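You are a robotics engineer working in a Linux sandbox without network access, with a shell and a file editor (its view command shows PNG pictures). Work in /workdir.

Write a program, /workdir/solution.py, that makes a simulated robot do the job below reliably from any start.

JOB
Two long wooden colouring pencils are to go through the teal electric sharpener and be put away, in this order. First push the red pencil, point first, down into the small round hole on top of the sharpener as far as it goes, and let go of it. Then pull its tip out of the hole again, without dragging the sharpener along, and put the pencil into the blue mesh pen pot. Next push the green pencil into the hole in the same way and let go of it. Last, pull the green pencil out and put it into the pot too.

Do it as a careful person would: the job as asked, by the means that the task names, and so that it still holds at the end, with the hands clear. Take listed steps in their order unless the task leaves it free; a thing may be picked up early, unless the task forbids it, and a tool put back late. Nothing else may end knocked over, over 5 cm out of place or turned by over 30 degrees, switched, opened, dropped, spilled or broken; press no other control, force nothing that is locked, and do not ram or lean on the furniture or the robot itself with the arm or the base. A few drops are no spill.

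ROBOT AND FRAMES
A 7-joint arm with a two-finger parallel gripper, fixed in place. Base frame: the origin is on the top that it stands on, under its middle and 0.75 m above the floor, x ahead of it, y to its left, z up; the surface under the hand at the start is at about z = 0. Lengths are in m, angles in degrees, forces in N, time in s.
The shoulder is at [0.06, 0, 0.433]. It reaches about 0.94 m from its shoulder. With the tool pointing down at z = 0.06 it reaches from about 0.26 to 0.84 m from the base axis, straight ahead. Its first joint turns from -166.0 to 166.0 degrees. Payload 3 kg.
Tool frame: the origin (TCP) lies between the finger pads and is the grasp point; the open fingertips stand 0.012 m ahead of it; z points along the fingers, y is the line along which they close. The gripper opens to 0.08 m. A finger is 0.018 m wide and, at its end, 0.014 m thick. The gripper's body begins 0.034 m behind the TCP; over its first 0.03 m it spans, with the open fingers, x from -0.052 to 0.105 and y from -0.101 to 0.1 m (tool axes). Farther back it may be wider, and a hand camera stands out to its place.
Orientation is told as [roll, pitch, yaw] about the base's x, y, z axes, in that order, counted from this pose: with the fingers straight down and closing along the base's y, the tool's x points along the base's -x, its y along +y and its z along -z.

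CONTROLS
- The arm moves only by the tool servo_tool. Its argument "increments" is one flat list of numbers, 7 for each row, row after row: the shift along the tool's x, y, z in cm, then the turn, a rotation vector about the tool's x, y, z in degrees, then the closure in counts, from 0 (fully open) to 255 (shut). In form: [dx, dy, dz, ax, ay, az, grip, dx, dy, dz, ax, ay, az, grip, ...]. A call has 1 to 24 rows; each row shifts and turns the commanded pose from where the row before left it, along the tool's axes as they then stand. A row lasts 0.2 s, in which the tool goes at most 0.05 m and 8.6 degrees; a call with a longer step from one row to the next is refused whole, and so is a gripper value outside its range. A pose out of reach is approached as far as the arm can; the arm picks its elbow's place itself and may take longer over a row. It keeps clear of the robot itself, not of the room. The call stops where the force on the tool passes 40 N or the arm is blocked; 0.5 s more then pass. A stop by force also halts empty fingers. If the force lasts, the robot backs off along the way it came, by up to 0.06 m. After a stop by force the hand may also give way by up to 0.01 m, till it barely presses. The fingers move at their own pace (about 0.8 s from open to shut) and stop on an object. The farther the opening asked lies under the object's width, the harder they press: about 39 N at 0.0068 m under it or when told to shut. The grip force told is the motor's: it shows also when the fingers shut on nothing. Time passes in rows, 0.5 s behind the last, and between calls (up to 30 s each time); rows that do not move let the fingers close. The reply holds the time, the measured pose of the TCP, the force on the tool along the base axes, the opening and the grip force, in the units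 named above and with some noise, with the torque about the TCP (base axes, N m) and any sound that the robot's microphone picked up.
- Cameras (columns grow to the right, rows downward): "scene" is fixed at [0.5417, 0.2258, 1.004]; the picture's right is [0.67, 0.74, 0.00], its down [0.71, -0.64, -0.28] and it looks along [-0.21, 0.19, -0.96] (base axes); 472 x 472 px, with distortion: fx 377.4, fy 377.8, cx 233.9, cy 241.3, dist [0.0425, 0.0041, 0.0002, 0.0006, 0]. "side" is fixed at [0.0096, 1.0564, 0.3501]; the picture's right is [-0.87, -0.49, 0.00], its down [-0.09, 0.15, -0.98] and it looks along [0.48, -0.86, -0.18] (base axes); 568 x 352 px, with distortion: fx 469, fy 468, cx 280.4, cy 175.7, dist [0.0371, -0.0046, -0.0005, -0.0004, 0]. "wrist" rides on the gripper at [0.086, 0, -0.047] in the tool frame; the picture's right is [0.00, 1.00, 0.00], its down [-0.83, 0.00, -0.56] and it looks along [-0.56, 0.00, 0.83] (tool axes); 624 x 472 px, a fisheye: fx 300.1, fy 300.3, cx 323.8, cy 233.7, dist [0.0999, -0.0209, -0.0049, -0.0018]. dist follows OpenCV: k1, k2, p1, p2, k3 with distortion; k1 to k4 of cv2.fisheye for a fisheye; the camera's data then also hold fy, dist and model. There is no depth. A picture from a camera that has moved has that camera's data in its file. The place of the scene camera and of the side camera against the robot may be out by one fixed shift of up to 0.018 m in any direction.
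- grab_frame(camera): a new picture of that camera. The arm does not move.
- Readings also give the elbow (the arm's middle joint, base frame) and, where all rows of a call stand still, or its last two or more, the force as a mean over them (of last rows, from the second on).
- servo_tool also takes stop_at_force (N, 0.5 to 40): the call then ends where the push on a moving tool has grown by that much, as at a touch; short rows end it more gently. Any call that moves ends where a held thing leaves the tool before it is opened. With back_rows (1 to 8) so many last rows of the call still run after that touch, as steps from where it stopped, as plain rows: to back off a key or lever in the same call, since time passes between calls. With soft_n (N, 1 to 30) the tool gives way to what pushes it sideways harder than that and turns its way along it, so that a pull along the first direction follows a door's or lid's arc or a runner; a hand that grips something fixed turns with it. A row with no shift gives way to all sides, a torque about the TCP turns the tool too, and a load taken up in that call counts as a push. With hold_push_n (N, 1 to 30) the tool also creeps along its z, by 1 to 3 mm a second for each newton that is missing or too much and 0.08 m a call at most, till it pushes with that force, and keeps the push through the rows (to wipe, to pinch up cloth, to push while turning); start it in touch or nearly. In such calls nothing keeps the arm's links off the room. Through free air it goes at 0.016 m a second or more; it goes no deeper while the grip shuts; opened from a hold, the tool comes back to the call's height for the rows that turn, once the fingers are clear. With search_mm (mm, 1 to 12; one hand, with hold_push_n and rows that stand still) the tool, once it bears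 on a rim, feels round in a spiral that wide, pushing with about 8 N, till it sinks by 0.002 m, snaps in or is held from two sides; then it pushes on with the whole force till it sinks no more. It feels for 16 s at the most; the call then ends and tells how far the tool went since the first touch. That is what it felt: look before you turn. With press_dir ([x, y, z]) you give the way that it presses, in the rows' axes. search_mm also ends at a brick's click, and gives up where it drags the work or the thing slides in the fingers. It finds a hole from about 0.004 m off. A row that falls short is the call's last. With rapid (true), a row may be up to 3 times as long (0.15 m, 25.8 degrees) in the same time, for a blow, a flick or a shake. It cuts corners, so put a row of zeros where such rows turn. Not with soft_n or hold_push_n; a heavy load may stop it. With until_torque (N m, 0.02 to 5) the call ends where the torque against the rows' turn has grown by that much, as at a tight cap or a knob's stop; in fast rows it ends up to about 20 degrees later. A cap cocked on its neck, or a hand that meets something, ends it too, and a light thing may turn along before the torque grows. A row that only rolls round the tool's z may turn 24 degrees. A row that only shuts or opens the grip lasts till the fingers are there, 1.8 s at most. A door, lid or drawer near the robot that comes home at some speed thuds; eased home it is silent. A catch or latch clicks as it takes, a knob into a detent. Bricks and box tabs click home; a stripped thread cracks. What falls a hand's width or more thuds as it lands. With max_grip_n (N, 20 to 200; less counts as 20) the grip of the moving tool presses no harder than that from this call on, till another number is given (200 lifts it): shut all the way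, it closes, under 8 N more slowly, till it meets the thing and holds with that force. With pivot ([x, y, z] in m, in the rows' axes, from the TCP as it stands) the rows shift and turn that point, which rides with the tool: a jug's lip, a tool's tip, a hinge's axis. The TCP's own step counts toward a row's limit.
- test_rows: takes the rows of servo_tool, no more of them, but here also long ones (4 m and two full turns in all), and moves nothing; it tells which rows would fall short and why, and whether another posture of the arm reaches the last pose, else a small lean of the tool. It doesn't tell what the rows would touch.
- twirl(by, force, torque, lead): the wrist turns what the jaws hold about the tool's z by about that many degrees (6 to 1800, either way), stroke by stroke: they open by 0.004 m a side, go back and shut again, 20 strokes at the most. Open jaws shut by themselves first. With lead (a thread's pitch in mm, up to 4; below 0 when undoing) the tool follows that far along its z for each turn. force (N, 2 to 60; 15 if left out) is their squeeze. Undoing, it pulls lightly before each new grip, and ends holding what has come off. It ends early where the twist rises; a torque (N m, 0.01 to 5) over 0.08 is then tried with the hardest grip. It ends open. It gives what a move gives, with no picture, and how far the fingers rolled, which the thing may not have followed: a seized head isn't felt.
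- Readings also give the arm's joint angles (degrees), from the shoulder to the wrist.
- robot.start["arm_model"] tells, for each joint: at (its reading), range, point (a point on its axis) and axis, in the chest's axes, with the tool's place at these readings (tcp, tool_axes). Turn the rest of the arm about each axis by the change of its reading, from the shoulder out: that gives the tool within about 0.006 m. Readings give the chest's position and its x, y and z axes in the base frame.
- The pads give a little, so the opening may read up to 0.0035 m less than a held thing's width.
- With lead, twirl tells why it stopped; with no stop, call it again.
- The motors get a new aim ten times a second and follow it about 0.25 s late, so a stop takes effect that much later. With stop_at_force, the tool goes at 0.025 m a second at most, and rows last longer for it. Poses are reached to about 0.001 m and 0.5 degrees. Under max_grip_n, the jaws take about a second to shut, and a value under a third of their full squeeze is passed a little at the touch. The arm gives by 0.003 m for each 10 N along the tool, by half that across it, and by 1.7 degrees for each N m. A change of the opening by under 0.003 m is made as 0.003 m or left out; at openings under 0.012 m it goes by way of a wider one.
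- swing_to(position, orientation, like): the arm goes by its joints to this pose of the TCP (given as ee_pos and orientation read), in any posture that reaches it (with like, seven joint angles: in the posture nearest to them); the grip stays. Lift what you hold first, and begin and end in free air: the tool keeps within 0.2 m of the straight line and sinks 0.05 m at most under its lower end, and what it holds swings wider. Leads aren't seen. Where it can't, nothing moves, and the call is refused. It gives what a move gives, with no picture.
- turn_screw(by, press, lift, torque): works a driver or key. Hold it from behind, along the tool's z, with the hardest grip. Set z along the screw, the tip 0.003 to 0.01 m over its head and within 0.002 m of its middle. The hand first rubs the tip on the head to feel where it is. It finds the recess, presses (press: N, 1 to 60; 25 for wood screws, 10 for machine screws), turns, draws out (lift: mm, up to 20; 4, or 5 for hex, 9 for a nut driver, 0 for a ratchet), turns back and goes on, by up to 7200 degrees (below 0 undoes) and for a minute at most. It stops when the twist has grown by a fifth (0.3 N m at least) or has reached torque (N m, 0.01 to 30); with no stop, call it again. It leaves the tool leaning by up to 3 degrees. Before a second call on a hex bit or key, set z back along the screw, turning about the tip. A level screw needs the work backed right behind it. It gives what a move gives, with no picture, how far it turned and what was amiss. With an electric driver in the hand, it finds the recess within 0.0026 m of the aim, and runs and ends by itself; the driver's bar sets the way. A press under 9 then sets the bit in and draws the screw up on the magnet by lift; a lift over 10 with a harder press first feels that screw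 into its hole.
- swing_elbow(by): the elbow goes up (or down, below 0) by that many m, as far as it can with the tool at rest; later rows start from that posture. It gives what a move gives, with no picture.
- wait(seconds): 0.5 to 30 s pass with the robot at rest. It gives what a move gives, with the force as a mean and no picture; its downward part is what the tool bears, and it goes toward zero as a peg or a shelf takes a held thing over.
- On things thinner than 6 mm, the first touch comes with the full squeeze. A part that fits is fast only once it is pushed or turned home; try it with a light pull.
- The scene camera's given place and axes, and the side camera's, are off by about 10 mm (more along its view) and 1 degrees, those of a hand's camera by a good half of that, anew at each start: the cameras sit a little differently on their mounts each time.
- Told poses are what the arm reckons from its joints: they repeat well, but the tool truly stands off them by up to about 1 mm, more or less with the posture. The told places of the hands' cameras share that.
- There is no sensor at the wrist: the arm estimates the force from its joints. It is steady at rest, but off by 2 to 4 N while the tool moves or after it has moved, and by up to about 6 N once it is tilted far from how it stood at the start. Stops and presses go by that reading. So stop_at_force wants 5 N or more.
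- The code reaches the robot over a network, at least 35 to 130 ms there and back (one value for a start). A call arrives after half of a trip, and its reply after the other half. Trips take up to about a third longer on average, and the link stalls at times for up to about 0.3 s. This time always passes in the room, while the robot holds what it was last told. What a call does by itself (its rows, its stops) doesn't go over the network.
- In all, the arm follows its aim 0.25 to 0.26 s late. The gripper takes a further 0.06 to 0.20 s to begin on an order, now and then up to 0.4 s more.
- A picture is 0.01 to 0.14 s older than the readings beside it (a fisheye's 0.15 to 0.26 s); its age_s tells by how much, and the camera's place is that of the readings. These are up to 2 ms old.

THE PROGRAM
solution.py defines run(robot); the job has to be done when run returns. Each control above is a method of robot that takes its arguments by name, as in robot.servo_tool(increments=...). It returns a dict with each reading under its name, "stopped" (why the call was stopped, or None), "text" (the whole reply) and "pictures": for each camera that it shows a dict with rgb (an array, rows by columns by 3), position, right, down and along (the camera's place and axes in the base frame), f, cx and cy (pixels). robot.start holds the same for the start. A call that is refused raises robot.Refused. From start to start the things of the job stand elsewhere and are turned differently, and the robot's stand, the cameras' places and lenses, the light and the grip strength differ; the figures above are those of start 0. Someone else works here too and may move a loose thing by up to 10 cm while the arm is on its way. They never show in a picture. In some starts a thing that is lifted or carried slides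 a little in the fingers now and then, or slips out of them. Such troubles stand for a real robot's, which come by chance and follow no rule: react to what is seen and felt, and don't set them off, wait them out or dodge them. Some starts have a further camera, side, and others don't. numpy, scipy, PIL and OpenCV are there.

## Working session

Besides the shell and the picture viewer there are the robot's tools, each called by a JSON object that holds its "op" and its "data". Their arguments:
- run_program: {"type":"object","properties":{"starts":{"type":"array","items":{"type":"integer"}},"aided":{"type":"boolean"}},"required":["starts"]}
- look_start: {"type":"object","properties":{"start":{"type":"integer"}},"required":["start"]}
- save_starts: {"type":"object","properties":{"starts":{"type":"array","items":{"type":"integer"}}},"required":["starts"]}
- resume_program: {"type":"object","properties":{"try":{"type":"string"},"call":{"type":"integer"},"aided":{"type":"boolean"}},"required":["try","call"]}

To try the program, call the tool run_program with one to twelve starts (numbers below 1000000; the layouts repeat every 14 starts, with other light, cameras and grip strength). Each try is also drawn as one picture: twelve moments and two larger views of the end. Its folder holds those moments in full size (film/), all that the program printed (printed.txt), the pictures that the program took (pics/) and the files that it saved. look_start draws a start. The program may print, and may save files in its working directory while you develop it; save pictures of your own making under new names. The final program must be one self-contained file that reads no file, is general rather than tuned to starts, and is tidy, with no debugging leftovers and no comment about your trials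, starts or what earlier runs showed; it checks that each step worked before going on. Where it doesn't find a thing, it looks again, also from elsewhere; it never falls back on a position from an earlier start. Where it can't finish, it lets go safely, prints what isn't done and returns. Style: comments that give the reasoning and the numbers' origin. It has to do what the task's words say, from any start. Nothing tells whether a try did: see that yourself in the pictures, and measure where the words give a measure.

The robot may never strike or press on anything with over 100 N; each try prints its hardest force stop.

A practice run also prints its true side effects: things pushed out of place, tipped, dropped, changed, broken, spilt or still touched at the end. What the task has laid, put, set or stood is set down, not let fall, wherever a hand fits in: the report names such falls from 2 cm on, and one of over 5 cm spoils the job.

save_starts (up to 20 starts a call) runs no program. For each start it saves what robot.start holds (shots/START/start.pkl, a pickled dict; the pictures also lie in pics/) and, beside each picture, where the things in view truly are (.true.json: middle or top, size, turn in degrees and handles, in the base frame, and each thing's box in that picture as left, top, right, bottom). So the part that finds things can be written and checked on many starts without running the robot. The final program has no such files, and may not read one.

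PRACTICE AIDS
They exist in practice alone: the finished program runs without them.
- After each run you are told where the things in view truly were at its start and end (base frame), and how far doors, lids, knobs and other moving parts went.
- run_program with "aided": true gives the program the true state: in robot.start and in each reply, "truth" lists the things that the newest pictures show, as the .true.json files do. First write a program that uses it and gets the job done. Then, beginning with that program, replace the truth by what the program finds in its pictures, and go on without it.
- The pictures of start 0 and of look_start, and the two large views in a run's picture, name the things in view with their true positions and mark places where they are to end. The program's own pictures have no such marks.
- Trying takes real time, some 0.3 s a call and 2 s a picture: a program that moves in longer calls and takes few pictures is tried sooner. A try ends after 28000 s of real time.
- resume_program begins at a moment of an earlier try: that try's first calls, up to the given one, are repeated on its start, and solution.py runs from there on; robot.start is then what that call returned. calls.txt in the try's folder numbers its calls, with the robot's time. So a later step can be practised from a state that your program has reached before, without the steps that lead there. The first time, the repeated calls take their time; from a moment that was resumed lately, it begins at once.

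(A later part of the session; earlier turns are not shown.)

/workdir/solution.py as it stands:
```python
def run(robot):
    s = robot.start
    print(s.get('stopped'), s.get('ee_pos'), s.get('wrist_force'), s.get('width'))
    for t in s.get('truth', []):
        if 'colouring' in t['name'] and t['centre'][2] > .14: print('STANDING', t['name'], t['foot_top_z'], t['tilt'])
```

{"op": "resume_program", "data": {"try": "035_start579620", "call": 104, "aided": true}}

```text
start 579620: the program ran to its end; ended at 163 s after 0 calls; force stops 0; side effects: none; picture: runs/039_start579620/film.png
truly, at the start (base frame, m): blunt colouring pencil middle [0.604, 0.329, 0.004], turned -135.0 degrees; sharpener's mouth top [0.596, 0.172, 0.08], turned 134.0 degrees; pen pot middle [0.601, 0.57, 0.049], turned 6.0 degrees; colouring pencil middle [0.292, 0.274, 0.004], turned -135.0 degrees; left lamp head middle [0.694, -0.116, 0.332], turned to 0.0 degrees (shut 0.0, open -35.0); rust felt pen cap middle [0.504, -0.01, 0.006], turned -50.0 degrees; magenta felt pen cap middle [0.487, 0.011, 0.006], turned -50.0 degrees; salmon felt pen middle [0.458, -0.031, 0.006], turned -50.0 degrees; electric pencil sharpener middle [0.583, 0.16, 0.059], turned 134.0 degrees; raspberry felt pen middle [0.442, -0.009, 0.006], turned -50.0 degrees; felt pen middle [0.478, -0.049, 0.006], turned -50.0 degrees; felt pen middle [0.489, -0.057, 0.006], turned -50.0 degrees; felt pen middle [0.432, 0.0, 0.006], turned -49.0 degrees; magenta felt pen middle [0.443, -0.026, 0.006], turned -50.0 degrees; rust felt pen middle [0.459, -0.047, 0.006], turned -50.0 degrees; felt pen middle [0.497, -0.068, 0.006], turned -51.0 degrees
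truly, at the end (base frame, m): blunt colouring pencil middle [0.6, 0.172, 0.166], turned -127.0 degrees; sharpener's mouth top [0.596, 0.172, 0.08], turned 134.0 degrees; pen pot middle [0.601, 0.57, 0.049], turned 6.0 degrees; colouring pencil middle [0.292, 0.274, 0.004], turned -135.0 degrees; electric pencil sharpener middle [0.583, 0.16, 0.059], turned 134.0 degrees; shavings tray middle [0.605, 0.181, 0.027], turned 134.0 degrees; felt pen cap middle [0.428, 0.071, 0.006], turned -49.0 degrees; eraser middle [0.594, 0.035, 0.006], turned -110.0 degrees; pencil middle [0.69, 0.169, 0.004], turned -41.0 degrees; magenta felt pen cap middle [0.487, 0.011, 0.006], turned -50.0 degrees; rust felt pen cap middle [0.504, -0.01, 0.006], turned -50.0 degrees; sky felt pen middle [0.411, 0.021, 0.006], turned -49.0 degrees; lime felt pen middle [0.381, 0.049, 0.006], turned -49.0 degrees; felt pen middle [0.372, 0.059, 0.006], turned -48.0 degrees; forest felt pen middle [0.4, 0.029, 0.006], turned -49.0 degrees; felt pen middle [0.362, 0.071, 0.006], turned -48.0 degrees
truly, parts that move: left lamp head turns from 0 (shut) to -35 (open) degrees: 0 at the start, 0 to 0 on the way, 0 at the end; left table drawer slides from 0 (shut) to 320 (open) mm: 0 at the start, 0 to 0 on the way, 0 at the end
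None [0.538, 0.1837, 0.2518] [-0.9, 1.8, 2.4] 0.0702
STANDING blunt colouring pencil [0.081, 0.252] 177
```

```bash
cd /workdir; cp dev/final_v31.py solution.py; md5sum solution.py runs/035_start613223/solution.py runs/031_start300006/solution.py; wc -l solution.py
```

```text
370714d70bb75035306629cc52541d38  solution.py
370714d70bb75035306629cc52541d38  runs/035_start613223/solution.py
370714d70bb75035306629cc52541d38  runs/031_start300006/solution.py
1261 solution.py
```

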